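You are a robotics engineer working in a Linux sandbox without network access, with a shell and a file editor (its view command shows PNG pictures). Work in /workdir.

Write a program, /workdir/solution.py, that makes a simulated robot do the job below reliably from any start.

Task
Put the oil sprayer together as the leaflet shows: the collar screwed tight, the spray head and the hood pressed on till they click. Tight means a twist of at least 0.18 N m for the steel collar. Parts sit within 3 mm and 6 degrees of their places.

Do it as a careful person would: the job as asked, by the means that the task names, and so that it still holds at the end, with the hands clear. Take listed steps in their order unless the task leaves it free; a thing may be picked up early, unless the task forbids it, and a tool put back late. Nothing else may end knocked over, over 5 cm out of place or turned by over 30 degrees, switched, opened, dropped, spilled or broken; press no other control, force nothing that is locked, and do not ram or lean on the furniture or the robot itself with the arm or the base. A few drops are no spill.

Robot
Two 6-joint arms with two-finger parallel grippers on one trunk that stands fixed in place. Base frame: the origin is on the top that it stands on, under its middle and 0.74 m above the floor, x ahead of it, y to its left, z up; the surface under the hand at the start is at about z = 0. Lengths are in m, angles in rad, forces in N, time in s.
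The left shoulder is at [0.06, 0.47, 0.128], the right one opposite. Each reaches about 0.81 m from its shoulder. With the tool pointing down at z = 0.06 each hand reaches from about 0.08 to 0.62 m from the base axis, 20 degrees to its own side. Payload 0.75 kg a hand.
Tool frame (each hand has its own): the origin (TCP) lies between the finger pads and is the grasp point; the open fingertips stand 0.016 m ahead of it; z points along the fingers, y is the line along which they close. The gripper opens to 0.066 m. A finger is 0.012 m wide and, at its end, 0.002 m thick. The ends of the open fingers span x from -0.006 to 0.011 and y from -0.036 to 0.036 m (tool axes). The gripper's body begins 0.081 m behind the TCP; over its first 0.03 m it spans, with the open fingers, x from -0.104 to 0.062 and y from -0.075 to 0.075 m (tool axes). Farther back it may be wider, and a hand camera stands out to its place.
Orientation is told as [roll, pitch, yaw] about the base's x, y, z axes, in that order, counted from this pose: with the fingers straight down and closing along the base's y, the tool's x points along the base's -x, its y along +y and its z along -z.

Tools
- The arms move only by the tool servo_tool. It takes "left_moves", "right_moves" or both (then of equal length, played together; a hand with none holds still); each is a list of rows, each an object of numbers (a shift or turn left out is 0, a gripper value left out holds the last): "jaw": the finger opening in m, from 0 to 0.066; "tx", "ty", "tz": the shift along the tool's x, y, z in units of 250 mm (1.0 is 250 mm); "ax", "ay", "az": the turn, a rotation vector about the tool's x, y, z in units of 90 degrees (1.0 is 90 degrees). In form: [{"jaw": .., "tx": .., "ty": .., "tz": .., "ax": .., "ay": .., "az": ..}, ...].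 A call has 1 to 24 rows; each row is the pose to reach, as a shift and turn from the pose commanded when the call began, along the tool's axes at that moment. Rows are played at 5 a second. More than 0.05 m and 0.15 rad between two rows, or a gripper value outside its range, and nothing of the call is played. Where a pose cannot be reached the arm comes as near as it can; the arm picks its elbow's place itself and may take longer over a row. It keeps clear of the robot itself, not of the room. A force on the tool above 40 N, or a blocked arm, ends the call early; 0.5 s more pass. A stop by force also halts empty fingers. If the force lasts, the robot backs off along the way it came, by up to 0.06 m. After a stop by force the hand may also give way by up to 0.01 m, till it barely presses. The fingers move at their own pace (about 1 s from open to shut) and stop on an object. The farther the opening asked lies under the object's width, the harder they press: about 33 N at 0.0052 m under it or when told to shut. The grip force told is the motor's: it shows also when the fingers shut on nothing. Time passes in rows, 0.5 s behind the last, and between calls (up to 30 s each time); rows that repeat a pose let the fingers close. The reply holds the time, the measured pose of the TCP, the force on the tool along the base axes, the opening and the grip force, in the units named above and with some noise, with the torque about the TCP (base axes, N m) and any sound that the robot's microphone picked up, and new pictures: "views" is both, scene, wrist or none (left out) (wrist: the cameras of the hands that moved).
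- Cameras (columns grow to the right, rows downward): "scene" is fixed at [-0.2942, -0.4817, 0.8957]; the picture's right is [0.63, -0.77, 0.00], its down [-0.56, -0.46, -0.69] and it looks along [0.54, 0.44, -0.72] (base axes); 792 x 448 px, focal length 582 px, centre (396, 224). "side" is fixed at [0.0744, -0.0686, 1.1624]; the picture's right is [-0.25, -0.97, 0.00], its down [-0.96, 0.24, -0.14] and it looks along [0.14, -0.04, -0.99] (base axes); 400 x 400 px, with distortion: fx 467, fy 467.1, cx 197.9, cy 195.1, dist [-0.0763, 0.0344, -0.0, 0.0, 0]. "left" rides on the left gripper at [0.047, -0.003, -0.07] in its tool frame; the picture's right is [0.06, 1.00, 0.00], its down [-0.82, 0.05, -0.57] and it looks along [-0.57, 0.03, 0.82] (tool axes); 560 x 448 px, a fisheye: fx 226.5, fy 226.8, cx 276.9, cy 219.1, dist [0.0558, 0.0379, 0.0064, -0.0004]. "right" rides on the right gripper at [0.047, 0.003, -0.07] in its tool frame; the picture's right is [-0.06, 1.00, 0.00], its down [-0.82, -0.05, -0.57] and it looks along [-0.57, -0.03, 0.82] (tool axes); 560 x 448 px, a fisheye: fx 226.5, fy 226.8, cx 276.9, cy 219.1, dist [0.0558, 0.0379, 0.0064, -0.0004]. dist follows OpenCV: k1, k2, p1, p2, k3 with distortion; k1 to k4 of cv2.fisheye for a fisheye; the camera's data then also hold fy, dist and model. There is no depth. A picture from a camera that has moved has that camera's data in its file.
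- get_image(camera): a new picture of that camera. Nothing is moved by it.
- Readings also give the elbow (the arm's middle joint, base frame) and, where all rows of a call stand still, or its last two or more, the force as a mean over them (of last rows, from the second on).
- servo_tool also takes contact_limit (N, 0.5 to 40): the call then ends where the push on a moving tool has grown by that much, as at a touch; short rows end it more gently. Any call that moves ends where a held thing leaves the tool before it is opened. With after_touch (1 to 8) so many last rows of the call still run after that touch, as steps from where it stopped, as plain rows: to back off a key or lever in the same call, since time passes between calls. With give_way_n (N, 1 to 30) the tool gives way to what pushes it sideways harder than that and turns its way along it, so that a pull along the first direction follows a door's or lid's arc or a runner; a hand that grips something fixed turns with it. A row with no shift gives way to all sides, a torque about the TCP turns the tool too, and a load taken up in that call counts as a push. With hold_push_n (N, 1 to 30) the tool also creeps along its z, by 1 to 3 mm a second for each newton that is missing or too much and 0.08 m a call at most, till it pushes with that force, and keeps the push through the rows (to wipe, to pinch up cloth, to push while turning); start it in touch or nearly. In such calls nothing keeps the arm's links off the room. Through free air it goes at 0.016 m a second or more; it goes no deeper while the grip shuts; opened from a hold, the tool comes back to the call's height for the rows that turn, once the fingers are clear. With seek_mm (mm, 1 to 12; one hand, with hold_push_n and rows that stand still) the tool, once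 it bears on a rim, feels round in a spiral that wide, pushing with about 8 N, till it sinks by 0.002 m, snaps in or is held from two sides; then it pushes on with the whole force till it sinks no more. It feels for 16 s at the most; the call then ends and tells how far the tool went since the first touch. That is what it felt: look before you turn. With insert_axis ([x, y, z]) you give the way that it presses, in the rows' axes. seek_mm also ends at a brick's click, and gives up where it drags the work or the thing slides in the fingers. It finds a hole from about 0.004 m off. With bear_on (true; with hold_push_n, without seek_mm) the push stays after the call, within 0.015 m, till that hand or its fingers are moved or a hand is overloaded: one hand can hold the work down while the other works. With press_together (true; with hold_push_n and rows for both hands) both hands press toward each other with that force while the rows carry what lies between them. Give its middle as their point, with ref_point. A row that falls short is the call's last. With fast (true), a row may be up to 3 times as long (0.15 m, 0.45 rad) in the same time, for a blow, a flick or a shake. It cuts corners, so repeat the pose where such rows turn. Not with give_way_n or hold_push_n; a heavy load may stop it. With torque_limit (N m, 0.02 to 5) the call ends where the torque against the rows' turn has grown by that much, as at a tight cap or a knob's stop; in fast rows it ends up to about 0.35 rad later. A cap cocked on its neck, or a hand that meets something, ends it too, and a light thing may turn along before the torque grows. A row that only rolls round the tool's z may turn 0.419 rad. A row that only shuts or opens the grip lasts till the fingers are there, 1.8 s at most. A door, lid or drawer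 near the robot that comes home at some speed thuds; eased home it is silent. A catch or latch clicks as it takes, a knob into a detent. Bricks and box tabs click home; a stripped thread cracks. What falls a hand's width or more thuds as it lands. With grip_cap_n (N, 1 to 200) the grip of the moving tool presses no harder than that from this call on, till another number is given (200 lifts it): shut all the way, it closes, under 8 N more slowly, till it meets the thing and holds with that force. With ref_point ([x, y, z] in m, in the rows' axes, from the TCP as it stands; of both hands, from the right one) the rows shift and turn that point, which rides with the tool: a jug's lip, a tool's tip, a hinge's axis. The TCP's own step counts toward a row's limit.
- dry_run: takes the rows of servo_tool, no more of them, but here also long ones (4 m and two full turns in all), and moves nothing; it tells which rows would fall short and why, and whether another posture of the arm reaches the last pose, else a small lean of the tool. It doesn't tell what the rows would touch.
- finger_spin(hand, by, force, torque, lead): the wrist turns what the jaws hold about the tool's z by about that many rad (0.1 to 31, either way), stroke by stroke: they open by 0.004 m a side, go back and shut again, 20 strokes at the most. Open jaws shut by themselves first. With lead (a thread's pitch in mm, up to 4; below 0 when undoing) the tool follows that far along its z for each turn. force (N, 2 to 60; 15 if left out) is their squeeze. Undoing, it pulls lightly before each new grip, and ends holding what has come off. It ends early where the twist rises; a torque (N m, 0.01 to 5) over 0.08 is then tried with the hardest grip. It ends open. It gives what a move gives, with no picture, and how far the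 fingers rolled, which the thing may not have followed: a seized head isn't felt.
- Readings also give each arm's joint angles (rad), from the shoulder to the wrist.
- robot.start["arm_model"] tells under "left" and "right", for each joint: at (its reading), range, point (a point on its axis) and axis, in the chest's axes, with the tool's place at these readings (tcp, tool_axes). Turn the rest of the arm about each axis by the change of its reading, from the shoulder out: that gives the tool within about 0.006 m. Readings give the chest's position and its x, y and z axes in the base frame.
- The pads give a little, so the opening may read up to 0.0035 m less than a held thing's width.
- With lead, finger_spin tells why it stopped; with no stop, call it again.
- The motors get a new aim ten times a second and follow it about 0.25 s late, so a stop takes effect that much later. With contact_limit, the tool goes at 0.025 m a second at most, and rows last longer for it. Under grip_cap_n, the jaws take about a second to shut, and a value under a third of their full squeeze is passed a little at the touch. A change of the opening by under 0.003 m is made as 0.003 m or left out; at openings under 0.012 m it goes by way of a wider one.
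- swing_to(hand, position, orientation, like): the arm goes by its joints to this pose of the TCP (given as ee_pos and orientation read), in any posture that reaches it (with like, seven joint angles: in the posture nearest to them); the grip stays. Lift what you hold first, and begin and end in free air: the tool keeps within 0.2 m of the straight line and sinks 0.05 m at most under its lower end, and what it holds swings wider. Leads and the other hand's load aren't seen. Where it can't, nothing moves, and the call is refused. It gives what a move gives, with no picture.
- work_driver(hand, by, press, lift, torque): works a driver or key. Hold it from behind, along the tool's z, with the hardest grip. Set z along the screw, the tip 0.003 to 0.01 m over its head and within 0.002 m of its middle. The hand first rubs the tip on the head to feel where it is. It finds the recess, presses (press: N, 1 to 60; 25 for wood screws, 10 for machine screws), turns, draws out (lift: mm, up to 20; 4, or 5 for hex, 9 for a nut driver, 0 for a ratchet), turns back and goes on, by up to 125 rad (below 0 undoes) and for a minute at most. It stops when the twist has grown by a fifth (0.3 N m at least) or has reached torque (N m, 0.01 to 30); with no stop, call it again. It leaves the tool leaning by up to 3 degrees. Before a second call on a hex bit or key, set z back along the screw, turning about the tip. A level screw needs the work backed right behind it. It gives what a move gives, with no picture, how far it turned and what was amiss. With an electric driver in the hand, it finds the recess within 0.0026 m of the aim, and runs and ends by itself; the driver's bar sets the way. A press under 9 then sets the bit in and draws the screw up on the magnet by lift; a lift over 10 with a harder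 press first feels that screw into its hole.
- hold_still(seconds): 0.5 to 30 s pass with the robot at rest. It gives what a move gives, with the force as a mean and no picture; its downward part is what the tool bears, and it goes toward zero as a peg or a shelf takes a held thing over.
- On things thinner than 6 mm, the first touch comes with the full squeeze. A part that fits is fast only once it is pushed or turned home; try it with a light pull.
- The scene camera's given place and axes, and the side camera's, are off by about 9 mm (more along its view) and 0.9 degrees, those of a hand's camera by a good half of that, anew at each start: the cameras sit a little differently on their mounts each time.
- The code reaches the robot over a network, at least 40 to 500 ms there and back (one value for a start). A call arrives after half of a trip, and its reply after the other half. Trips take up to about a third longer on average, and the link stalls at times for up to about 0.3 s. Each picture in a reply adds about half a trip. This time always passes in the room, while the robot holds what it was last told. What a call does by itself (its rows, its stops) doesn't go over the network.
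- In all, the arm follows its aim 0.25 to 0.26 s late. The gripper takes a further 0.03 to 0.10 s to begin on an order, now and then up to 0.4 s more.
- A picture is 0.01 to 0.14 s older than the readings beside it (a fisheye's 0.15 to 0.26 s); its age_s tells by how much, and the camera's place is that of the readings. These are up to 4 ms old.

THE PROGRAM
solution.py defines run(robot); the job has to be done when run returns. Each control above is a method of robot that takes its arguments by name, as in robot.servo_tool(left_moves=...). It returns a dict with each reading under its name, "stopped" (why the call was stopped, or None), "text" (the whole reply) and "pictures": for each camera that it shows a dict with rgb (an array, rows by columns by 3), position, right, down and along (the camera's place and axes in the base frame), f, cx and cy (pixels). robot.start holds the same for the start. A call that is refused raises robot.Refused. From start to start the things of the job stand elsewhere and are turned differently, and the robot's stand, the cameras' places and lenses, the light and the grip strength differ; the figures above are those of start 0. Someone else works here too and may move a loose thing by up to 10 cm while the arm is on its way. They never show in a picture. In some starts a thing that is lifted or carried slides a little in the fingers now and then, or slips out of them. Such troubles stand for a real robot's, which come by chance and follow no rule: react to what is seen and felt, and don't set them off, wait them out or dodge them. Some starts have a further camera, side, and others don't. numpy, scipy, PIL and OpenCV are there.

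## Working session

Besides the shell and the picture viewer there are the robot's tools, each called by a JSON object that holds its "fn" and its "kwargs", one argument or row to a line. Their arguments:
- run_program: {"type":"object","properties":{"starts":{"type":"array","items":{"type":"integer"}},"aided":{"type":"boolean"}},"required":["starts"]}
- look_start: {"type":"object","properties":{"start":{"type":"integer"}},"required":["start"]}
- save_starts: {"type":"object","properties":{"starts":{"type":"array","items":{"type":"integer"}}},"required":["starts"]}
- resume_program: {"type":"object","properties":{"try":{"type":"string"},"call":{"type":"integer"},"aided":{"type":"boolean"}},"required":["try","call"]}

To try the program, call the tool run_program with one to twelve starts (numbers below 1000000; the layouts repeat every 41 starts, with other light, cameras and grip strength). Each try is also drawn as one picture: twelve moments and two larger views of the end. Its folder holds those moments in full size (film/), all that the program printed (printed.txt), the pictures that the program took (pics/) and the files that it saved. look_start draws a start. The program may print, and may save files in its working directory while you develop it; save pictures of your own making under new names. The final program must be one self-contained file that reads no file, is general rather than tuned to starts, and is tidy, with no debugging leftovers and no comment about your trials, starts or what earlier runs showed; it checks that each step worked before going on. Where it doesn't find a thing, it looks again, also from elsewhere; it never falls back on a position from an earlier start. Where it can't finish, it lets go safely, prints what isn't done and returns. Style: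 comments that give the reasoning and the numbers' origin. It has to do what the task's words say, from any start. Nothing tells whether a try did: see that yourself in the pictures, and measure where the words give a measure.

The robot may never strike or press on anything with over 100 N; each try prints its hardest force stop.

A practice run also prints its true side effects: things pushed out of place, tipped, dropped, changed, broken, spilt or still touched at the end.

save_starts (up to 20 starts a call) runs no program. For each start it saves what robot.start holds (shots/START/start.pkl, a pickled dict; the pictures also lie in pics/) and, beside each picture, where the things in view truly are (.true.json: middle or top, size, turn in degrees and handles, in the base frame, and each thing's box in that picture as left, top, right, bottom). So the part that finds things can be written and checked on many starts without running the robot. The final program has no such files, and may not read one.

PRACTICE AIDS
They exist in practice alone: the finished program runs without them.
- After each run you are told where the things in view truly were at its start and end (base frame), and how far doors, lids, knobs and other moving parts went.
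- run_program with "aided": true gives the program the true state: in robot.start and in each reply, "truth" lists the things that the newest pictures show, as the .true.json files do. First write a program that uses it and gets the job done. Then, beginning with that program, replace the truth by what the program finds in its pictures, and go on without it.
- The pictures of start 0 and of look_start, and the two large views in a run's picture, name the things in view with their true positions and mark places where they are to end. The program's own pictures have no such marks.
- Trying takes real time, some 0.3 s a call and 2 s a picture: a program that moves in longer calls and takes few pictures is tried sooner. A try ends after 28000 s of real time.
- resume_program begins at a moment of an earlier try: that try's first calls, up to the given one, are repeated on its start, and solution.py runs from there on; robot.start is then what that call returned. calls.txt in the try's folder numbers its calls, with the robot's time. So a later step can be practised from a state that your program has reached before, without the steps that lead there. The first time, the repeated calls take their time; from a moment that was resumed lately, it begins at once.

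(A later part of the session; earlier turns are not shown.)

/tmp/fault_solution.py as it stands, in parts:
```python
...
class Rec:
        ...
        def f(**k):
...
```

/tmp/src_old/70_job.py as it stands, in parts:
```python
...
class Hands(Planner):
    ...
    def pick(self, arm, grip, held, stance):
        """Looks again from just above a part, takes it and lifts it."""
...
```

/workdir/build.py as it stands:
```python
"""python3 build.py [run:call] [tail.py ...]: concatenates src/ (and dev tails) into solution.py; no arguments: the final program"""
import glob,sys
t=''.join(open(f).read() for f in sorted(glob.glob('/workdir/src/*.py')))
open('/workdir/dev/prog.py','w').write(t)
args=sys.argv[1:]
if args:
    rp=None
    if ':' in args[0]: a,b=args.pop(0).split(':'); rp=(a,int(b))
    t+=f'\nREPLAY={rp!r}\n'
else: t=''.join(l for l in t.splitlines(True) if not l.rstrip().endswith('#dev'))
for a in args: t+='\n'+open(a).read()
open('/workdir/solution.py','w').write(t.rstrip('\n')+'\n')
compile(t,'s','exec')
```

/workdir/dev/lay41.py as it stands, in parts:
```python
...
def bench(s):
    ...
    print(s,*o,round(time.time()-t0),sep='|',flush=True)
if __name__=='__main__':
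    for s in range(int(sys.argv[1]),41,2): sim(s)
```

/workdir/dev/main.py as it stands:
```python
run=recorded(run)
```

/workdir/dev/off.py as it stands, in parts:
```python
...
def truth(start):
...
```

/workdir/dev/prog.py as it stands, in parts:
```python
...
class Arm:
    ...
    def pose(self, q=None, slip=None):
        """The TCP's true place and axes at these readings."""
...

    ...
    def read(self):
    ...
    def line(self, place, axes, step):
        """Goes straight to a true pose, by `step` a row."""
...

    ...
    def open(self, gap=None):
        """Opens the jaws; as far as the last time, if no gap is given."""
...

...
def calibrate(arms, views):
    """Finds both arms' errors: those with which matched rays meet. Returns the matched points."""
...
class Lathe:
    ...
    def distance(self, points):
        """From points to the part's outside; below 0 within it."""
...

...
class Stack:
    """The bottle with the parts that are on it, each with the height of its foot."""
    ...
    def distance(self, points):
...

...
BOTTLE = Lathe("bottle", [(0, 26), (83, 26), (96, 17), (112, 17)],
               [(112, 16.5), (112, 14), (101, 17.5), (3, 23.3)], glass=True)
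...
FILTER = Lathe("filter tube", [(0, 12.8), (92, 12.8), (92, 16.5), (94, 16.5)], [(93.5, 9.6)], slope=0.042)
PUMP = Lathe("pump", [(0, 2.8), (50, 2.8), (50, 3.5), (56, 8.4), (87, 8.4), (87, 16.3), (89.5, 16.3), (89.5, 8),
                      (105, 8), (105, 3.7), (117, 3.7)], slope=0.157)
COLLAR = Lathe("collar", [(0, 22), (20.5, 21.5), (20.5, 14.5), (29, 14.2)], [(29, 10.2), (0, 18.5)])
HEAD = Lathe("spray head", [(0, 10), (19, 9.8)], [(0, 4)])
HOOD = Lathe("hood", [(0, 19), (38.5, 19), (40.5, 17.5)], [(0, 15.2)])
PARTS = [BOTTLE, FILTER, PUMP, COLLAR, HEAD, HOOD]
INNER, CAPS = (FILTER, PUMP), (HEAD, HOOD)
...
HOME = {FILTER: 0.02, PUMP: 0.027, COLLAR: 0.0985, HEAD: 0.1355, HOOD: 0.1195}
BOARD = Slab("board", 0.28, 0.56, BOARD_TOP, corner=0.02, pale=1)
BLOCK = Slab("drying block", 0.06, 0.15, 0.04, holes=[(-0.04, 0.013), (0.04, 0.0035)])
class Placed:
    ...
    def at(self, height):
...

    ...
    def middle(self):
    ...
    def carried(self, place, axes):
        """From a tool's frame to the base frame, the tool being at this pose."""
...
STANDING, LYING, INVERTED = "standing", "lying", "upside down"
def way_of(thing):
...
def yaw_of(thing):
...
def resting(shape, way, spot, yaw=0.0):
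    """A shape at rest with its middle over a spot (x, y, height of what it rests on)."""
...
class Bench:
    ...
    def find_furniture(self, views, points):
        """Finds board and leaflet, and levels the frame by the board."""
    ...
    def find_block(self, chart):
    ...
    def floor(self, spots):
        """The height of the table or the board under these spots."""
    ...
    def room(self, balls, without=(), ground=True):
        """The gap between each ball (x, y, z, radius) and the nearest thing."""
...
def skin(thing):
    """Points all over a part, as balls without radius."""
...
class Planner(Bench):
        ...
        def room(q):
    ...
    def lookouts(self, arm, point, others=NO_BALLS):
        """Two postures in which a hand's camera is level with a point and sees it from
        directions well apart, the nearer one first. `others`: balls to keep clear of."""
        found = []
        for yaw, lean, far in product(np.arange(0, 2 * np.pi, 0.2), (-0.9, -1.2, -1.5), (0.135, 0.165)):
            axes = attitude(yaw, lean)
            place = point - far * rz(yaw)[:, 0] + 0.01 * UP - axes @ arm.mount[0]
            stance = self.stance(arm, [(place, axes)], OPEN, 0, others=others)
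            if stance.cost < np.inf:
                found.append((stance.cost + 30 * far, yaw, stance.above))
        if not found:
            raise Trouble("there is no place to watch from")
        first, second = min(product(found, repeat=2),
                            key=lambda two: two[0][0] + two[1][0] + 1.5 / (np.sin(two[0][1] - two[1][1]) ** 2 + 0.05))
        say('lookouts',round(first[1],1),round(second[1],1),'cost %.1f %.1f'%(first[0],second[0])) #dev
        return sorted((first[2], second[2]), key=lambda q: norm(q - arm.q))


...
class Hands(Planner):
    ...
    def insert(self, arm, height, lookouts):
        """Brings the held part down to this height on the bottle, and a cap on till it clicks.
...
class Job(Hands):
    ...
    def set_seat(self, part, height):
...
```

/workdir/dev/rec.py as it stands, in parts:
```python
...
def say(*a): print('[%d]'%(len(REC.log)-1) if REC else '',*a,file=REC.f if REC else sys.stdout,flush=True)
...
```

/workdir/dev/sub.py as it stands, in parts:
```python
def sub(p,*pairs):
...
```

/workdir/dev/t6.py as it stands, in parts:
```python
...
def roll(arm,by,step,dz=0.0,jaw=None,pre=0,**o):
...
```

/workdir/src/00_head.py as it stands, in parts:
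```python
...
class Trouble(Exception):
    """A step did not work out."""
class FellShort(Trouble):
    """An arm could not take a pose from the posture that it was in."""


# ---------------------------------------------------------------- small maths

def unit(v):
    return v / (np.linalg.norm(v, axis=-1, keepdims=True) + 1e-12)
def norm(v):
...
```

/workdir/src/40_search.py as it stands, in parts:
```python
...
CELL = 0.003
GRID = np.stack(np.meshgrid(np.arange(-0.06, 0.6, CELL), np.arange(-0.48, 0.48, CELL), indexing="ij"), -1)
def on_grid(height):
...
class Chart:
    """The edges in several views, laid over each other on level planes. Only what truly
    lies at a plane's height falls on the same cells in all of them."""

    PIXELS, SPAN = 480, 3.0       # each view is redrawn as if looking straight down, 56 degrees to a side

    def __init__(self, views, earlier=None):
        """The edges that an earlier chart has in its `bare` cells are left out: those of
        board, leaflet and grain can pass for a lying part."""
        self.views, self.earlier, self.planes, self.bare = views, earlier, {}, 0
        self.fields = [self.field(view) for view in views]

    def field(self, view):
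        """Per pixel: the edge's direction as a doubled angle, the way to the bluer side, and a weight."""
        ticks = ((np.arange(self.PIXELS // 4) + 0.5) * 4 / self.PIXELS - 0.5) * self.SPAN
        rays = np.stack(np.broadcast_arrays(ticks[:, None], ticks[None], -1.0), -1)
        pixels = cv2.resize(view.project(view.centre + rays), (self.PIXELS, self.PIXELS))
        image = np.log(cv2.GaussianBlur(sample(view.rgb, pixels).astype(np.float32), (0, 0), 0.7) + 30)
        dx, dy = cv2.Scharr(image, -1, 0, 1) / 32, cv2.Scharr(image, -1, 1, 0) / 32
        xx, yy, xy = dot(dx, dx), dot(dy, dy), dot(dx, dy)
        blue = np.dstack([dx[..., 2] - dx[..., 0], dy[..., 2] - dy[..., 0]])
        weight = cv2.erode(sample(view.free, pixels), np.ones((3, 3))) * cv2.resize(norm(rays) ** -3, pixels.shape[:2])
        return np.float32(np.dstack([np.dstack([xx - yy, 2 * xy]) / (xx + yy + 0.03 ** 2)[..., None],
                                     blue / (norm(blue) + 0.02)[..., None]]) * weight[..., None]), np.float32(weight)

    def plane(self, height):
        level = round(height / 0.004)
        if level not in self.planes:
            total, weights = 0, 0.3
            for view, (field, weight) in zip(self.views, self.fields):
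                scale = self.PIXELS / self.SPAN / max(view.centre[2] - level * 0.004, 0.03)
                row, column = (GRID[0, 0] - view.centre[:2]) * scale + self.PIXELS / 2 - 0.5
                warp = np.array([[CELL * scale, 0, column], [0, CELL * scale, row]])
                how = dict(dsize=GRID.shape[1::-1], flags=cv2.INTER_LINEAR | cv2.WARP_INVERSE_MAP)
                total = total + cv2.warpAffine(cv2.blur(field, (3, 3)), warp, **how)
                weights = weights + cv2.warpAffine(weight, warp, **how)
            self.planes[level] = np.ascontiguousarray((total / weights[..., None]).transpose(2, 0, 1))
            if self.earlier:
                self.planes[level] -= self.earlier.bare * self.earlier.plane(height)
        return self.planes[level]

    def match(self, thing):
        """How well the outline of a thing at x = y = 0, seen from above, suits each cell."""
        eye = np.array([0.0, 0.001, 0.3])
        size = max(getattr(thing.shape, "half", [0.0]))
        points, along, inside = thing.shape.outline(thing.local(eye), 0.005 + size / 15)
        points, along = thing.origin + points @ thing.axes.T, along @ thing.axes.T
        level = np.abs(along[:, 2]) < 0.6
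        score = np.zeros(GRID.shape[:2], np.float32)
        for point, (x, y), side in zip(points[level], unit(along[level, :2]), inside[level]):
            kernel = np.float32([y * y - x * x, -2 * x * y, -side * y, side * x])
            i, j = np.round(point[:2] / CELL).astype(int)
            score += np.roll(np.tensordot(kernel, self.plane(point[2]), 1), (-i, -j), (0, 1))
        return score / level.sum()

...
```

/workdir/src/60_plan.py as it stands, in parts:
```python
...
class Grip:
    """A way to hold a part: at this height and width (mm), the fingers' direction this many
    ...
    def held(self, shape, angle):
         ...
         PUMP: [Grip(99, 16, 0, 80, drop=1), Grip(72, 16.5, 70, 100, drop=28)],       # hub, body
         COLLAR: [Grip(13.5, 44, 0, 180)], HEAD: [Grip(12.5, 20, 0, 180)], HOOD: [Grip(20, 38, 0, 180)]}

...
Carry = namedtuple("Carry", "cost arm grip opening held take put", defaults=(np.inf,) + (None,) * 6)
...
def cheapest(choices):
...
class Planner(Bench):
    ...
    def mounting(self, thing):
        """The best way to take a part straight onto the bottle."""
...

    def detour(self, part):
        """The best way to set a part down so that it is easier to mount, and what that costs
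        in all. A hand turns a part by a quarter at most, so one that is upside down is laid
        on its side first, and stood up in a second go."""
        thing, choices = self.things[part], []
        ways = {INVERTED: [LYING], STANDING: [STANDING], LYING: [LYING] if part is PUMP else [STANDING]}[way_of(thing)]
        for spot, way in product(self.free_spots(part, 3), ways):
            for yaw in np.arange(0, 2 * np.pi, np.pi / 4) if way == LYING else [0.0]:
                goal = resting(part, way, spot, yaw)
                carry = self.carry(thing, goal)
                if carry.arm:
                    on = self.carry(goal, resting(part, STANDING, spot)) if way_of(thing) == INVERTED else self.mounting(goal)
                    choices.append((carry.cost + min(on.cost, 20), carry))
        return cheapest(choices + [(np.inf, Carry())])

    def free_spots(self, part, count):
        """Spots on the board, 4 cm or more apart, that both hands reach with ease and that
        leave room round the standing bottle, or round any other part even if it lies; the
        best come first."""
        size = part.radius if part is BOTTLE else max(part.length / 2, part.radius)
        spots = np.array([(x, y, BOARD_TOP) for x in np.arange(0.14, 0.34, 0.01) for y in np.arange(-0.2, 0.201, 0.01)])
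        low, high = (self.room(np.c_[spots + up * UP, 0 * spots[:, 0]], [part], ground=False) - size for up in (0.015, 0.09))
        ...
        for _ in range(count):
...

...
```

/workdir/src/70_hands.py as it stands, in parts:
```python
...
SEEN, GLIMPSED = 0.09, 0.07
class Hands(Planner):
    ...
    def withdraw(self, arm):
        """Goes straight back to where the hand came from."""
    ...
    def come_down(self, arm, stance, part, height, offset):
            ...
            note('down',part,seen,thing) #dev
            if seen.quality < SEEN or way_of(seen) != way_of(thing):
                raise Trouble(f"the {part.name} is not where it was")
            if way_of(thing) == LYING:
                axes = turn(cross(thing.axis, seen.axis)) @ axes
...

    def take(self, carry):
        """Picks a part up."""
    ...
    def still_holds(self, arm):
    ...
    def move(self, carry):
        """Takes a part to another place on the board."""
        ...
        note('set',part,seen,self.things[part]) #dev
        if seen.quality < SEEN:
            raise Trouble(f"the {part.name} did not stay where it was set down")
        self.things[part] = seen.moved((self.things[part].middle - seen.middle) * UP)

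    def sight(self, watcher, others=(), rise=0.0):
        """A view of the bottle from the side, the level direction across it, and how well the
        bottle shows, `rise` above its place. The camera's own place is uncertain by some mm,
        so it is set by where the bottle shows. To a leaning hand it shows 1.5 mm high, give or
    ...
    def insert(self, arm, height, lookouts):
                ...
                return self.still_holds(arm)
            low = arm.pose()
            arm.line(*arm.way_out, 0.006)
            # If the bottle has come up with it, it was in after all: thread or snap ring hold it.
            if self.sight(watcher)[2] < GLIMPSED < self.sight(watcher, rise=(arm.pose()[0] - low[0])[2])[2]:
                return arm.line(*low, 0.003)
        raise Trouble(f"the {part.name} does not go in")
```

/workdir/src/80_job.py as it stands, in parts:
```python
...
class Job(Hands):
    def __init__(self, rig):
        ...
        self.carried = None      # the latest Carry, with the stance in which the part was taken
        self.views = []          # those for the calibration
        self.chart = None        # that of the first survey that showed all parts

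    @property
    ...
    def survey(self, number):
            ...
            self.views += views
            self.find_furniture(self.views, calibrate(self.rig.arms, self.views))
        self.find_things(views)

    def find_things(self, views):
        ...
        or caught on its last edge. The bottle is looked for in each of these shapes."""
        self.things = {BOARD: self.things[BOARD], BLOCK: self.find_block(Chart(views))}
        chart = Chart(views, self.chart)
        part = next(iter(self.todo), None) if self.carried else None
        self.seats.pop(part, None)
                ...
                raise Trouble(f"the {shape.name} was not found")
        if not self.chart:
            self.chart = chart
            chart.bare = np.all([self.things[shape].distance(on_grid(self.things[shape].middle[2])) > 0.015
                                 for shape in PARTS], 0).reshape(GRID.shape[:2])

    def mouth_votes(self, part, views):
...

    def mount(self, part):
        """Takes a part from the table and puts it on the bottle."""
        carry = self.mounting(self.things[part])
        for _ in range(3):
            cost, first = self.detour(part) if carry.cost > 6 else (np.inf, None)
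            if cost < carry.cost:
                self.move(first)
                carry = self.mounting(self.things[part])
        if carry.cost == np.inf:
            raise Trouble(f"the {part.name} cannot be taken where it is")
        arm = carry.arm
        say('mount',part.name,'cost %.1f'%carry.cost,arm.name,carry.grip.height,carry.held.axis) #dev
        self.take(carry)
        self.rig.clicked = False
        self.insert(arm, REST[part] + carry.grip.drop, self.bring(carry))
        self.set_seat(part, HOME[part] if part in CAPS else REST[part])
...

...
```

View /workdir/v.png

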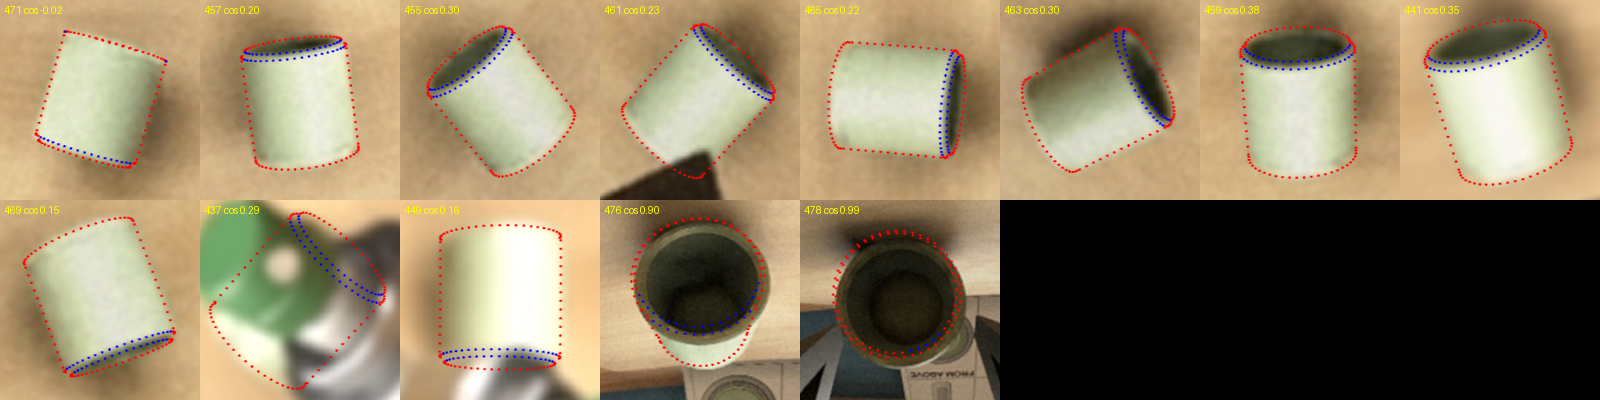

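```bash
cd /workdir/dev; cp -r ../src /workdir/dev/src_028; cat > g2.py <<'E'
from sub import sub
sub('src/40_search.py',
'''    PIXELS, SPAN = 480, 3.0       # each view is redrawn as if looking straight down, 56 degrees to a side

    def __init__(self, views, earlier=None):
        """The edges that an earlier chart has in its `bare` cells are left out: those of
        board, leaflet and grain can pass for a lying part."""
        self.views, self.earlier, self.planes, self.bare = views, earlier, {}, 0
        self.fields = [self.field(view) for view in views]
''','''    PIXELS, SPAN = 480, 3.0       # each view is redrawn as if looking straight down, 56 degrees to a side
    STEP, LEVELS = 0.004, 47      # the planes, up to the top of the finished sprayer

    def __init__(self, views):
        self.views = views
        self.planes = np.zeros((self.LEVELS, 4, *GRID.shape[:2]), np.float32)
        weights = np.full_like(self.planes[:, :1], 0.3)
        how = dict(dsize=GRID.shape[1::-1], flags=cv2.INTER_LINEAR | cv2.WARP_INVERSE_MAP)
        for view in views:
            field, weight = self.field(view)
            for level in range(self.LEVELS):
                scale = self.PIXELS / self.SPAN / max(view.centre[2] - level * self.STEP, 0.03)
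                row, column = (GRID[0, 0] - view.centre[:2]) * scale + self.PIXELS / 2 - 0.5
                warp = np.array([[CELL * scale, 0, column], [0, CELL * scale, row]])
                self.planes[level] += cv2.warpAffine(field, warp, **how).transpose(2, 0, 1)
                weights[level] += cv2.warpAffine(weight, warp, **how)
        self.planes /= weights
''',
'''        return np.float32(np.dstack([np.dstack([xx - yy, 2 * xy]) / (xx + yy + 0.03 ** 2)[..., None],
                                     blue / (norm(blue) + 0.02)[..., None]]) * weight[..., None]), np.float32(weight)

    def plane(self, height):
        level = round(height / 0.004)
        if level not in self.planes:
            total, weights = 0, 0.3
            for view, (field, weight) in zip(self.views, self.fields):
                scale = self.PIXELS / self.SPAN / max(view.centre[2] - level * 0.004, 0.03)
                row, column = (GRID[0, 0] - view.centre[:2]) * scale + self.PIXELS / 2 - 0.5
                warp = np.array([[CELL * scale, 0, column], [0, CELL * scale, row]])
                how = dict(dsize=GRID.shape[1::-1], flags=cv2.INTER_LINEAR | cv2.WARP_INVERSE_MAP)
                total = total + cv2.warpAffine(cv2.blur(field, (3, 3)), warp, **how)
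                weights = weights + cv2.warpAffine(weight, warp, **how)
            self.planes[level] = np.ascontiguousarray((total / weights[..., None]).transpose(2, 0, 1))
            if self.earlier:
                self.planes[level] -= self.earlier.bare * self.earlier.plane(height)
        return self.planes[level]
''','''        field = np.dstack([np.dstack([xx - yy, 2 * xy]) / (xx + yy + 0.03 ** 2)[..., None],
                           blue / (norm(blue) + 0.02)[..., None]])
        return cv2.blur(np.float32(field * weight[..., None]), (3, 3)), np.float32(weight)
''',
'''            score += np.roll(np.tensordot(kernel, self.plane(point[2]), 1), (-i, -j), (0, 1))''',
'''            score += np.roll(np.tensordot(kernel, self.planes[round(point[2] / self.STEP)], 1), (-i, -j), (0, 1))''')
sub('src/80_job.py',
'''        self.views = []          # those for the calibration
        self.chart = None        # that of the first survey that showed all parts
''','''        self.views = []          # those for the calibration, until it has worked
        self.background = None   # a chart's planes with the edges of what is no part
''',
'''            self.find_furniture(self.views, calibrate(self.rig.arms, self.views))
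''','''            self.find_furniture(self.views, calibrate(self.rig.arms, self.views))
            self.views = []
''',
'''        self.things = {BOARD: self.things[BOARD], BLOCK: self.find_block(Chart(views))}
        chart = Chart(views, self.chart)
''','''        chart = Chart(views)
        self.things = {BOARD: self.things[BOARD], BLOCK: self.find_block(chart)}
        # The edges of board, leaflet and grain can pass for a lying part, so once known they are left out.
        if self.background is not None:
            chart.planes -= self.background
''',
'''        if not self.chart:
            self.chart = chart
            chart.bare = np.all([self.things[shape].distance(on_grid(self.things[shape].middle[2])) > 0.015
                                 for shape in PARTS], 0).reshape(GRID.shape[:2])
''','''        if self.background is None:
            bare = [self.things[shape].distance(on_grid(self.things[shape].middle[2])) > 0.015 for shape in PARTS]
            self.background = np.float16(chart.planes) * np.all(bare, 0).reshape(GRID.shape[:2])
''',
'''    def mount(self, part):
        """Takes a part from the table and puts it on the bottle."""
        carry = self.mounting(self.things[part])
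        for _ in range(3):
            cost, first = self.detour(part) if carry.cost > 6 else (np.inf, None)
            if cost < carry.cost:
                self.move(first)
                carry = self.mounting(self.things[part])
        if carry.cost == np.inf:
            raise Trouble(f"the {part.name} cannot be taken where it is")
        arm = carry.arm
        say('mount',part.name,'cost %.1f'%carry.cost,arm.name,carry.grip.height,carry.held.axis) #dev
        self.take(carry)
        self.rig.clicked = False
''','''    def pick(self, part):
        """Takes a part in a grip in which it can be mounted. Where that is awkward, the part is
        first set down elsewhere or another way up; each time, a little more awkwardness is borne."""
        for bearable in range(6, 12):
            carry = self.mounting(self.things[part])
            cost, first = self.detour(part) if carry.cost > bearable else (np.inf, None)
            with suppress(OtherEnd):
                if cost < carry.cost:
                    self.move(first)
                elif carry.arm:
                    say('mount',part.name,'cost %.1f'%carry.cost,carry.arm.name,carry.grip.height,carry.held.axis) #dev
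                    self.take(carry)
                    return carry
                else:
                    break
        raise Trouble(f"the {part.name} cannot be taken where it is")

    def mount(self, part):
        """Takes a part from the table and puts it on the bottle."""
        carry = self.pick(part)
        arm, self.rig.clicked = carry.arm, False
''')
sub('src/00_head.py',
'''    """An arm could not take a pose from the posture that it was in."""
''','''    """An arm could not take a pose from the posture that it was in."""


class OtherEnd(Trouble):
    """From close up, a cap shows its opening at the end that was taken for its top."""
''')
sub('src/70_hands.py',
'''            if seen.quality < SEEN or way_of(seen) != way_of(thing):
                raise Trouble(f"the {part.name} is not where it was")
''','''            if seen.quality < SEEN:
                raise Trouble(f"the {part.name} is not where it was")
            if seen.axis @ thing.axis < 0:
                self.things[part] = seen
                self.withdraw(arm)
                raise OtherEnd(f"the {part.name} is the other way round")
''',
'''            low = arm.pose()
            arm.line(*arm.way_out, 0.006)
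            # If the bottle has come up with it, it was in after all: thread or snap ring hold it.
            if self.sight(watcher)[2] < GLIMPSED < self.sight(watcher, rise=(arm.pose()[0] - low[0])[2])[2]:
                return arm.line(*low, 0.003)
''','''            if part in CAPS and self.rig.clicked:
                return self.still_holds(arm)
            low = arm.pose()
            arm.line(*arm.way_out, 0.006)
            # If the bottle has come up with the collar, the thread has taken hold after all.
            if part is COLLAR and self.sight(watcher)[2] < GLIMPSED < self.sight(watcher, rise=(arm.pose()[0] - low[0])[2])[2]:
                say('came up') #dev
                return arm.line(*low, 0.003)
''')
sub('src/60_plan.py',
'''         COLLAR: [Grip(13.5, 44, 0, 180)], HEAD: [Grip(12.5, 20, 0, 180)], HOOD: [Grip(20, 38, 0, 180)]}''',
'''         HEAD: [Grip(12.5, 20, 0, 100), Grip(8.5, 20, 100, 180)],                     # from its top, from its foot
         COLLAR: [Grip(13.5, 44, 0, 180)], HOOD: [Grip(20, 38, 0, 180)]}''')
E
cat sub.py; python3 g2.py; cd ..; python3 build.py dev/rec.py dev/main.py; cd dev; sed -i 's/for _ in range(3):\n            cost,first/XX/' lay41.py; (python3 lay41.py 0 > l0.txt 2>&1 & python3 lay41.py 1 > l1.txt 2>&1; wait); sort -n l0.txt l1.txt
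```

```text
def sub(p,*pairs):
    t=open('/workdir/'+p).read()
    for a,b in zip(pairs[::2],pairs[1::2]):
        assert t.count(a)==1,(p,a,t.count(a)); t=t.replace(a,b)
    open('/workdir/'+p,'w').write(t)
0|mv 0.6 h103|0.20 0.01|fi 1.7 l h87 a0|pu 3.5 r h99 a80|co 1.5 l h13 a0|scr 3.1|sp 1.2 r h12 a0|ho 1.0 r h20 a10|18
1|mv 0.6 h103|0.24 0.00|fi 1.6 l h87 a10|pu 4.6 r h99 a80|co 1.4 r h13 a0|scr 2.8|sp 1.1 r h12 a0|ho 1.3 l h20 a10|14
2|mv 0.6 h103|0.26 0.00|fi 1.3 r h87 a10|pu 3.3 l h99 a40|co 1.8 r h13 a20|scr 2.7|sp 1.6 r h12 a-10|ho 1.0 r h20 a10|18
3|0.21 0.01|fi 1.6 l h87 a10|pu 8.0 l h99 a80|co 1.6 l h13 a0|scr 3.1|sp 1.4 r h12 a0|ho 1.0 r h20 a10|55
4|mv 0.6 h103|0.20 0.02|fi 1.6 l h87 a0|pu 2.7 r h99 a40|co 1.6 r h13 a0|scr 2.7|sp 1.4 r h12 a0|ho 1.0 r h20 a10|17
5|mv 0.8 h103|0.20 0.05|fi 1.5 l h87 a0|pu 3.1 l h99 a-40|co 1.5 r h13 a10|scr 3.1|sp 2.1 l h12 a20|ho 1.2 r h20 a10|24
6|0.27 0.00|fi 1.6 l h87 a10|pu 4.2 r h99 a80|co 1.7 l h13 a10|scr 3.1|sp 1.4 r h12 a10|ho 1.0 r h20 a10|20
7|mv 0.6 h103|0.25 0.00|fi 1.4 l h87 a10|pu 3.5 l h99 a80|co 1.9 r h13 a20|scr 2.6|sp 1.6 l h12 a0|ho 1.0 r h20 a10|16
8|mv 0.6 h103|0.21 -0.05|fi 1.7 r h87 a10|pu 3.1 r h99 a60|co 1.6 r h13 a-10|scr 2.6|sp 2.2 l h12 a10|ho 1.1 r h20 a0|19
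9|0.17 -0.06|fi 1.4 r h87 a0|pu 3.2 l h99 a-60|co 1.8 r h13 a0|scr 4.1|sp 2.2 r h12 a-10|ho 1.5 r h20 a0|24
10|mv 0.7 h103|0.24 0.00|fi 1.4 r h87 a10|pu 0.7 l h99 a10|co 1.8 l h13 a10|scr 2.9|sp 2.2 r h12 a-20|ho 0.9 r h20 a10|21
11|mv 0.7 h103|0.25 0.02|fi 1.8 r h87 a20|pu 3.2 l h99 a-50|co 1.6 l h13 a0|scr 2.9|sp 1.8 l h12 a0|ho 0.9 r h20 a10|23
12|mv 0.5 h103|0.27 0.00|fi 1.6 l h87 a10|pu 7.2 l h99 a40|co 2.1 r h13 a0|scr 3.2|sp 2.1 r h12 a-10|ho 1.1 l h20 a10|56
13|0.17 0.04|fi 1.6 l h87 a0|pu 4.0 l h99 a80|co 1.5 r h13 a10|scr 3.0|sp 2.1 l h12 a-10|ho 1.2 l h20 a10|23
14|mv 0.8 h103|0.17 0.01|fi 1.7 l h87 a0|pu 2.8 r h99 a-60|co 1.9 l h13 a0|scr 3.4|mv 13.1 h8|mv 6.9 h12|sp 1.6 r h12 a0|ho 1.3 r h20 a0|58
15|mv 0.5 h103|0.25 0.00|fi 1.4 l h87 a10|pu 3.0 l h99 a50|co 1.4 r h13 a10|scr 2.9|mv 6.3 h8|mv 7.0 h12|sp 1.5 r h12 a0|ho 1.0 r h20 a10|67
16|0.26 -0.02|fi 1.6 l h87 a20|pu 5.3 l h99 a40|co 1.6 r h13 a10|scr 3.2|sp 1.2 r h12 a0|ho 1.3 r h20 a0|20
17|mv 0.8 h103|0.16 0.01|fi 1.7 r h87 a10|pu 3.1 r h99 a-60|co 1.8 l h13 a0|scr 3.8|sp 1.4 r h12 a0|ho 1.1 r h20 a0|20
18|mv 0.7 h103|0.21 0.06|fi 1.8 l h87 a20|pu 3.9 r h99 a-80|co 1.9 r h13 a-20|scr 3.1|sp 1.7 l h12 a0|ho 1.2 r h20 a20|17
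19|mv 0.6 h103|0.23 -0.03|fi 1.7 l h87 a20|pu 6.0 l h99 a80|co 1.3 r h13 a0|scr 2.9|sp 2.5 r h12 a-20|ho 1.0 r h20 a0|19
20|0.26 -0.01|fi 1.7 l h87 a10|pu inf|co 1.7 l h13 a10|scr 2.9|sp 1.5 r h12 a0|ho 1.3 l h20 a10|45
21|mv 0.5 h103|0.26 -0.04|fi 1.6 l h87 a20|pu 4.1 r h99 a-60|co 1.3 r h13 a0|scr 2.6|sp 1.2 r h12 a0|ho 0.9 r h20 a0|15
22|mv 0.5 h103|0.20 0.02|fi 1.6 l h87 a0|pu 3.9 r h99 a-50|co 1.5 r h13 a10|scr 3.0|sp 2.1 l h12 a-10|ho 1.2 l h20 a10|20
23|mv 0.6 h103|0.21 -0.05|fi 1.7 l h87 a20|pu 4.5 l h99 a80|co 1.4 r h13 a0|scr 2.6|mv 6.9 h8|mv 17.7 h12|sp 1.8 l h12 a10|ho 0.8 r h20 a0|61
24|mv 0.7 h103|0.21 -0.01|fi 1.4 r h87 a10|pu 3.3 l h99 a60|co 1.3 r h13 a0|scr 3.1|sp 1.5 r h12 a0|ho 0.9 r h20 a0|17
25|mv 0.5 h103|0.22 -0.01|fi 1.6 l h87 a10|pu 8.8 l h72 a80|co 1.5 l h13 a0|scr 2.9|sp 1.6 r h12 a0|ho 0.9 r h20 a0|58
26|mv 0.6 h103|0.25 -0.05|fi 1.7 l h87 a20|pu 5.6 r h72 a90|co 1.4 r h13 a0|scr 2.7|sp 2.4 r h12 a0|ho 0.9 r h20 a0|15
27|mv 0.6 h103|0.26 0.00|fi 1.6 r h87 a20|pu 2.4 r h99 a40|co 1.4 r h13 a10|scr 2.7|sp 1.6 r h12 a10|ho 1.1 r h20 a10|19
28|0.22 0.00|fi 1.6 l h87 a10|pu 4.9 r h99 a80|co 1.4 r h13 a0|scr 3.4|mv 6.5 h8|mv 9.8 h12|sp 1.5 r h12 a0|ho 1.1 r h20 a0|67
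29|mv 0.8 h103|0.16 -0.03|fi 1.8 l h87 a10|pu 3.2 r h99 a60|co 1.6 r h13 a0|scr 3.6|sp 1.3 r h12 a0|ho 1.0 r h20 a0|18
30|mv 0.5 h103|0.24 -0.01|fi 1.4 r h87 a10|pu 10.7 l h99 a-50|co 1.6 l h13 a10|scr 3.0|sp 1.7 l h12 a-10|ho 0.9 r h20 a0|53
31|mv 0.7 h103|0.17 -0.03|fi 1.7 l h87 a10|pu 5.2 l h99 a70|co 1.5 r h13 a0|scr 3.0|sp 1.3 r h12 a0|ho 1.0 r h20 a0|19
32|mv 0.6 h103|0.25 0.00|fi 1.6 l h87 a10|pu 3.7 l h99 a-60|co 1.6 r h13 a10|scr 2.9|sp 1.5 r h12 a0|ho 1.0 r h20 a10|16
33|0.17 0.05|fi 1.7 l h87 a0|pu 2.7 r h99 a-50|co 1.7 l h13 a0|scr 2.9|sp 3.7 l h12 a-30|ho 1.3 r h20 a10|22
34|mv 0.7 h103|0.20 -0.05|fi 1.5 r h87 a0|pu 3.4 l h99 a60|co 1.2 r h13 a0|scr 4.2|sp 1.7 l h12 a10|ho 0.8 r h20 a0|17
35|mv 0.5 h103|0.20 0.02|fi 1.6 l h87 a0|pu 5.2 l h99 a60|co 1.4 r h13 a0|scr 3.1|sp 1.5 r h12 a0|ho 1.1 l h20 a0|17
36|mv 0.7 h103|0.26 0.00|fi 1.5 l h87 a10|pu 5.8 r h99 a-60|co 2.1 r h13 a-10|scr 3.1|sp 2.4 r h12 a-10|ho 1.0 r h20 a10|23
37|mv 0.6 h103|0.20 0.06|fi 1.4 l h87 a0|pu 3.7 l h99 a-60|co 1.3 l h13 a0|scr 3.5|sp 1.6 l h12 a0|ho 1.3 r h20 a20|18
38|0.21 -0.00|fi 1.5 r h87 a10|pu 4.0 l h99 a-70|co 2.2 r h13 a-20|scr 3.3|sp 2.0 r h12 a-10|ho 0.8 r h20 a0|23
39|mv 0.5 h103|0.24 0.01|fi 1.6 l h87 a10|pu 3.0 l h99 a50|co 2.0 r h13 a-20|scr 3.0|sp 1.4 r h12 a10|ho 1.3 r h20 a10|18
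40|mv 0.6 h103|0.20 -0.02|fi 1.4 r h87 a0|pu 5.2 l h99 a-20|co 1.6 l h13 a10|scr 3.1|sp 2.0 l h12 a0|ho 0.9 r h20 a0|17
```

```bash
cd /workdir; for s in 102 112 107 126 105 110; do echo == $s; grep -h "\] mount\|\] move" runs/02[2-9]_start$s/out.txt | grep -v "collar\|hood\|filter\|bottle" | cut -c1-150; done; grep -h "search pump" runs/02[2-9]_start102/out.txt; python3 - <<'E'
import sys; sys.path.insert(0,'/workdir/dev')
from lay41 import *
for s in (20,30,25,3,12):
    B=bench(s); T=truth(s); print(s,'pump',B.things[PUMP].origin,B.things[PUMP].at(0.117),'block',T.get('block',{}).get('centre'),B.things[BLOCK].origin,B.leaflet)
E
```

```text
== 102
[189] mount pump cost 2.5 left 0.099 [-0.6428  0.     -0.766 ]
[286] mount spray head cost 2.1 right 0.0095 [ 0.  0. -1.]
[160] mount pump cost 2.5 left 0.099 [-0.6428  0.     -0.766 ]
[222] mount pump cost 2.6 left 0.099 [ 0.766   0.     -0.6428]
[347] mount spray head cost 1.6 left 0.0125 [-0.1736  0.     -0.9848]
[408] mount spray head cost 1.4 right 0.0125 [-0.1736  0.     -0.9848]
== 112
[96] mount pump cost 7.9 left 0.099 [ 0.866  0.    -0.5  ]
[203] mount spray head cost 2.7 left 0.0095 [ 0.  0. -1.]
[88] mount pump cost 8.1 left 0.099 [ 0.866  0.    -0.5  ]
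[204] mount spray head cost 1.9 left 0.0125 [ 0.1736  0.     -0.9848]
== 107
[94] mount pump cost 2.9 left 0.099 [ 0.766   0.     -0.6428]
[357] mount spray head cost 1.9 right 0.0095 [ 0.  0. -1.]
[95] mount pump cost 3.0 left 0.099 [ 0.766   0.     -0.6428]
[254] mount spray head cost 1.5 right 0.0125 [ 0.  0. -1.]
== 126
[88] mount pump cost 11.9 left 0.099 [-0.9397  0.     -0.342 ]
[205] mount spray head cost 1.5 right 0.0125 [ 0.  0. -1.]
== 105
[91] mount pump cost 4.1 left 0.099 [-0.9848  0.     -0.1736]
[204] move spray head cost 6.4 right 0.0095 [0.766  0.     0.6428] to [ 0.2083 -0.13    0.0281]
[247] move spray head cost 6.4 right 0.0095 [-0.5    0.     0.866] to [ 0.1926 -0.14    0.0292]
[262] move spray head cost 7.1 right 0.0095 [-0.866  0.    -0.5  ] to [ 0.1928 -0.1419  0.0287]
[282] mount spray head cost 2.2 right 0.0095 [ 0.  0. -1.]
[153] mount pump cost 4.0 left 0.099 [-0.9848  0.     -0.1736]
== 110
[73] mount pump cost 5.1 right 0.099 [-0.9848  0.     -0.1736]
[185] move spray head cost 6.4 right 0.0095 [0.766  0.     0.6428] to [ 0.33   -0.0483  0.0281]
[202] move spray head cost 9.1 left 0.0095 [ 0.6428  0.     -0.766 ] to [ 0.3322 -0.0319  0.0276]
[220] mount spray head cost 2.2 right 0.0095 [ 0.  0. -1.]
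[46] search pump merit 0.084 ('lying', array([0.351 , 0.2966, 0.024 ]), 0.21)
[86] search pump merit 0.038 ('lying', array([ 0.1231, -0.0955,  0.0116]), 0.09)
[124] search pump merit 0.042 ('lying', array([ 0.1809, -0.0551,  0.0233]), 0.1)
[162] search pump merit 0.113 ('lying', array([0.3508, 0.2965, 0.0243]), 0.23)
[48] search pump merit 0.131 ('lying', array([0.3504, 0.2971, 0.0245]), 0.31, dict_values([]))
[109] search pump merit 0.120 ('lying', array([0.3504, 0.2967, 0.0244]), 0.29, dict_values([]))
[222] search pump merit 0.189 ('lying', array([ 0.3485, -0.1437,  0.0246]), 0.3, dict_values([]))
20 pump [0.348  0.3526 0.0148] [0.34   0.2374 0.0331] block [0.308, 0.215, 0.032] [0.308 0.22  0.012] (np.float64(0.46599999999999997), 0.0)
30 pump [0.2813 0.048  0.0148] [0.3967 0.044  0.0331] block [0.335, 0.135, 0.032] [0.343 0.141 0.012] (np.float64(0.501), 0.0)
25 pump [0.3575 0.2045 0.0148] [0.2945 0.1075 0.0331] block [0.258, 0.165, 0.032] [0.258 0.17  0.012] (np.float64(0.41600000000000004), 0.0)
3 pump [0.303  0.2988 0.0148] [0.303  0.1832 0.0331] block [0.251, 0.218, 0.032] [0.246 0.223 0.012] (np.float64(0.404), 0.0)
12 pump [0.3188 0.16   0.0148] [0.2072 0.13   0.0331] block [0.232, 0.229, 0.032] [0.242 0.235 0.012] (np.float64(0.4), 0.0)
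```

```bash
cd /workdir/dev; cat > g3.py <<'E'
from lay41 import *
prog.say=lambda *a:None
SP={int(l.split('|')[0]):np.array([float(x) for x in [f for f in l.split('|')[1:] if f[0]=='0'][0].split()]) for l in open('l0.txt').readlines()+open('l1.txt').readlines()}
def case(seed):
    rng=np.random.default_rng(seed); s=int(rng.integers(41)); B=bench(s); part=[FILTER,PUMP,PUMP,PUMP,COLLAR,HEAD,HOOD][rng.integers(7)]
    B.things[BOTTLE]=resting(Stack({}),STANDING,np.r_[SP[s],0.012])
    for p in PARTS[1:PARTS.index(part)]: del B.things[p]; B.set_seat(p,HOME[p])
    th=B.things[part]; way=way_of(th)
    if part is not PUMP and rng.random()<0.3: way=LYING
    for _ in range(200):
        a=rng.uniform(0,6.28); xy=th.middle[:2]+rng.uniform(0.05,0.1)*np.array([np.cos(a),np.sin(a)])
        new=resting(part,way,np.r_[xy,B.floor(xy)],rng.uniform(0,6.28) if way==LYING else 0)
        sk=skin(new)
        if B.room(sk,[part],ground=False).min()>0.005 and B.things[BOARD].distance(sk[:,:3]).min()>-0.001 and xy[0]>0.05: break
    B.things[part]=new
    return B,part,s
if __name__=='__main__':
  for seed in range(int(sys.argv[1]),int(sys.argv[2]),2):
    B,part,s=case(seed); t0=time.time(); th=B.things[part]
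    c=B.mounting(th); d=B.detour(part) if c.cost>12 else (np.nan,None)
    print(seed,s,part.name[:4],way_of(th)[:3],np.round(th.middle,3),'gap %.0f'%(1000*B.room(skin(th),[part],ground=False).min()),'%.1f %.1f'%(c.cost,d[0]),round(time.time()-t0),flush=True)
E
(timeout 560 python3 g3.py 0 400 > m0.txt 2>&1 & timeout 560 python3 g3.py 1 400 > m1.txt 2>&1; wait); cat m0.txt m1.txt | wc -l; cat m0.txt m1.txt | awk '{print $3,$4}' | sort | uniq -c; grep -v nan m0.txt m1.txt
```

```text
400
     15 coll lyi
     53 coll sta
     15 filt lyi
     32 filt sta
     15 hood lyi
     50 hood sta
    152 pump lyi
      3 pump sta
     16 spra lyi
     44 spra sta
      5 spra ups
m0.txt:16 22 pump lyi [0.235 0.045 0.024] gap 9 15.3 19.5 14
m0.txt:40 23 spra ups [ 0.181 -0.2    0.022] gap 112 inf 18.1 39
m0.txt:72 39 spra lyi [ 0.154 -0.09   0.022] gap 93 inf inf 3
m0.txt:76 23 spra ups [ 0.096 -0.259  0.01 ] gap 193 inf 27.2 34
m0.txt:80 37 spra lyi [ 0.263 -0.049  0.022] gap 90 inf 6.9 3
m0.txt:104 28 spra ups [ 0.086 -0.086  0.01 ] gap 57 inf 18.0 47
m0.txt:106 22 hood lyi [0.392 0.047 0.031] gap 8 inf inf 2
m0.txt:114 6 spra lyi [ 0.096 -0.098  0.01 ] gap 72 inf 8.2 2
m0.txt:122 35 spra lyi [ 0.129 -0.104  0.01 ] gap 98 inf inf 2
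m0.txt:142 0 filt lyi [0.244 0.231 0.027] gap 6 inf inf 1
m0.txt:144 12 spra lyi [0.171 0.077 0.022] gap 79 inf inf 2
m0.txt:166 37 spra lyi [ 0.168 -0.126  0.022] gap 143 inf 7.1 3
m0.txt:176 9 hood lyi [ 0.312 -0.02   0.031] gap 38 16.2 7.8 3
m0.txt:178 23 spra lyi [ 0.22  -0.179  0.022] gap 80 inf inf 2
m0.txt:276 26 spra lyi [0.262 0.115 0.022] gap 45 inf inf 3
m0.txt:316 0 hood lyi [ 0.374 -0.147  0.031] gap 13 inf inf 1
m0.txt:370 14 spra ups [ 0.195 -0.281  0.022] gap 109 inf 14.7 34
m0.txt:394 11 spra lyi [ 0.097 -0.017  0.01 ] gap 32 inf inf 3
m1.txt:3 33 filt lyi [0.155 0.153 0.027] gap 11 inf inf 1
m1.txt:17 30 spra lyi [0.163 0.071 0.01 ] gap 72 inf 6.9 2
m1.txt:79 4 hood lyi [ 0.406 -0.311  0.031] gap 36 inf inf 2
m1.txt:163 18 spra lyi [ 0.135 -0.078  0.01 ] gap 88 inf inf 3
m1.txt:181 28 spra ups [ 0.132 -0.192  0.022] gap 95 inf 15.5 36
m1.txt:195 10 filt lyi [ 0.251 -0.175  0.027] gap 9 18.8 21.7 3
m1.txt:205 22 hood lyi [ 0.375 -0.057  0.031] gap 18 inf 7.1 3
m1.txt:289 27 spra lyi [ 0.187 -0.067  0.01 ] gap 62 inf 18.3 2
m1.txt:343 0 spra lyi [ 0.149 -0.168  0.022] gap 126 inf inf 3
m1.txt:353 6 spra lyi [ 0.215 -0.103  0.022] gap 77 inf 14.8 3
```

```bash
cd /workdir/dev; cat > g4.py <<'E'
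from sub import sub
t=open('/workdir/src/60_plan.py').read()
old=t[t.index('    def detour(self, part):'):t.index('    def free_spots(')]
sub('src/60_plan.py',old,'''    def detour(self, part):
        """The best way to set a part down so that it is easier to mount, and what that costs
        in all. A hand turns a part by a quarter at most, so one that is upside down is laid
        on its side first, and stood up in a second go; so is one that lies awkwardly."""
        thing, best = self.things[part], (np.inf, Carry())
        ways = [LYING] if part is PUMP or way_of(thing) == INVERTED else [STANDING, LYING]
        for way, spot in product(ways, self.free_spots(part, 3)):
            if way != ways[0] and (best[0] < 12 or way_of(thing) == STANDING):
                break
            for yaw in np.arange(0, 2 * np.pi, np.pi / 4) if way == LYING else [0.0]:
                goal = resting(part, way, spot, yaw)
                carry = self.carry(thing, goal)
                if carry.cost < best[0]:
                    on = (self.mounting(goal).cost if part is PUMP or way == STANDING
                          else self.carry(goal, resting(part, STANDING, spot)).cost + 2)
                    best = cheapest([best, (carry.cost + min(on, 20), carry)])
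        return best

''')
E
python3 g4.py; cd ..; python3 build.py dev/rec.py dev/main.py; cd dev; cat > g5.py <<'E'
from g3 import *
def sim(B,part):
    o=[]
    def move(c):
        th=c.held.carried(c.put.place,c.put.axes); B.things[part]=resting(th.shape,way_of(th),np.r_[th.middle[:2],0.012],yaw_of(th)); o.append('mv %.1f %s>%s'%(c.cost,c.arm.name[0],way_of(th)[:3]))
    B.move=move; B.take=lambda c:o.append('take %.1f'%c.cost)
    try: B.pick(part)
    except Trouble as e: o.append('FAIL')
    return o
if __name__=='__main__':
  for seed in map(int,sys.argv[1:]):
    B,part,s=case(seed); t0=time.time(); th=B.things[part]
    print(seed,s,part.name[:4],way_of(th)[:3],np.round(th.middle,3),'yaw %.1f'%yaw_of(th),'gap %.0f'%(1000*B.room(skin(th),[part],ground=False).min()),sim(B,part),round(time.time()-t0),flush=True)
E
(timeout 570 python3 g5.py 72 106 122 142 144 178 276 316 394 76 104 16 > m0.txt 2>&1 & timeout 570 python3 g5.py 3 79 163 343 195 289 353 40 370 181 > m1.txt 2>&1; wait); cat m0.txt m1.txt
```

```text
72 39 spra lyi [ 0.154 -0.09   0.022] yaw -1.8 gap 93 ['mv 4.6 r>lyi', 'mv 5.0 r>sta', 'take 1.4'] 11
106 22 hood lyi [0.392 0.047 0.031] yaw 1.2 gap 8 ['mv 6.2 l>lyi', 'take 3.7'] 8
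122 35 spra lyi [ 0.129 -0.104  0.01 ] yaw -1.1 gap 98 ['FAIL'] 18
142 0 filt lyi [0.244 0.231 0.027] yaw -2.8 gap 6 ['FAIL'] 8
144 12 spra lyi [0.171 0.077 0.022] yaw 1.9 gap 79 ['mv 4.0 r>lyi', 'take 5.6'] 8
178 23 spra lyi [ 0.22  -0.179  0.022] yaw 1.7 gap 80 ['mv 4.7 r>lyi', 'take 5.5'] 11
276 26 spra lyi [0.262 0.115 0.022] yaw 0.9 gap 45 ['mv 4.6 l>lyi', 'take 5.5'] 12
316 0 hood lyi [ 0.374 -0.147  0.031] yaw 0.7 gap 13 ['mv 2.6 r>lyi', 'take 3.3'] 6
394 11 spra lyi [ 0.097 -0.017  0.01 ] yaw 0.1 gap 32 ['FAIL'] 23
76 23 spra ups [ 0.096 -0.259  0.01 ] yaw 0.0 gap 193 ['mv 7.2 r>lyi', 'mv 4.6 r>lyi', 'take 5.5'] 46
104 28 spra ups [ 0.086 -0.086  0.01 ] yaw 0.0 gap 57 ['mv 7.6 r>lyi', 'mv 10.4 l>sta', 'take 1.5'] 50
16 22 pump lyi [0.235 0.045 0.024] yaw 2.2 gap 9 ['take 15.3'] 15
3 33 filt lyi [0.155 0.153 0.027] yaw -0.8 gap 11 ['FAIL'] 9
79 4 hood lyi [ 0.406 -0.311  0.031] yaw 0.5 gap 36 ['mv 1.9 r>lyi', 'take 3.3'] 7
163 18 spra lyi [ 0.135 -0.078  0.01 ] yaw 1.6 gap 88 ['mv 3.9 r>lyi', 'take 5.5'] 9
343 0 spra lyi [ 0.149 -0.168  0.022] yaw 1.9 gap 126 ['mv 3.7 r>lyi', 'mv 5.5 r>sta', 'take 1.6'] 21
195 10 filt lyi [ 0.251 -0.175  0.027] yaw -2.5 gap 9 ['take 18.8'] 17
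289 27 spra lyi [ 0.187 -0.067  0.01 ] yaw -0.7 gap 62 ['mv 7.4 r>lyi', 'mv 4.7 r>sta', 'take 1.5'] 21
353 6 spra lyi [ 0.215 -0.103  0.022] yaw -0.5 gap 77 ['mv 4.8 r>lyi', 'take 5.5'] 8
40 23 spra ups [ 0.181 -0.2    0.022] yaw 0.0 gap 112 ['mv 11.6 r>lyi', 'mv 6.3 r>sta', 'take 1.5'] 41
370 14 spra ups [ 0.195 -0.281  0.022] yaw 0.0 gap 109 ['mv 7.0 r>lyi', 'mv 6.9 l>sta', 'take 1.6'] 36
181 28 spra ups [ 0.132 -0.192  0.022] yaw 0.0 gap 95 ['mv 9.1 r>lyi', 'mv 6.3 r>sta', 'take 1.5'] 41
```

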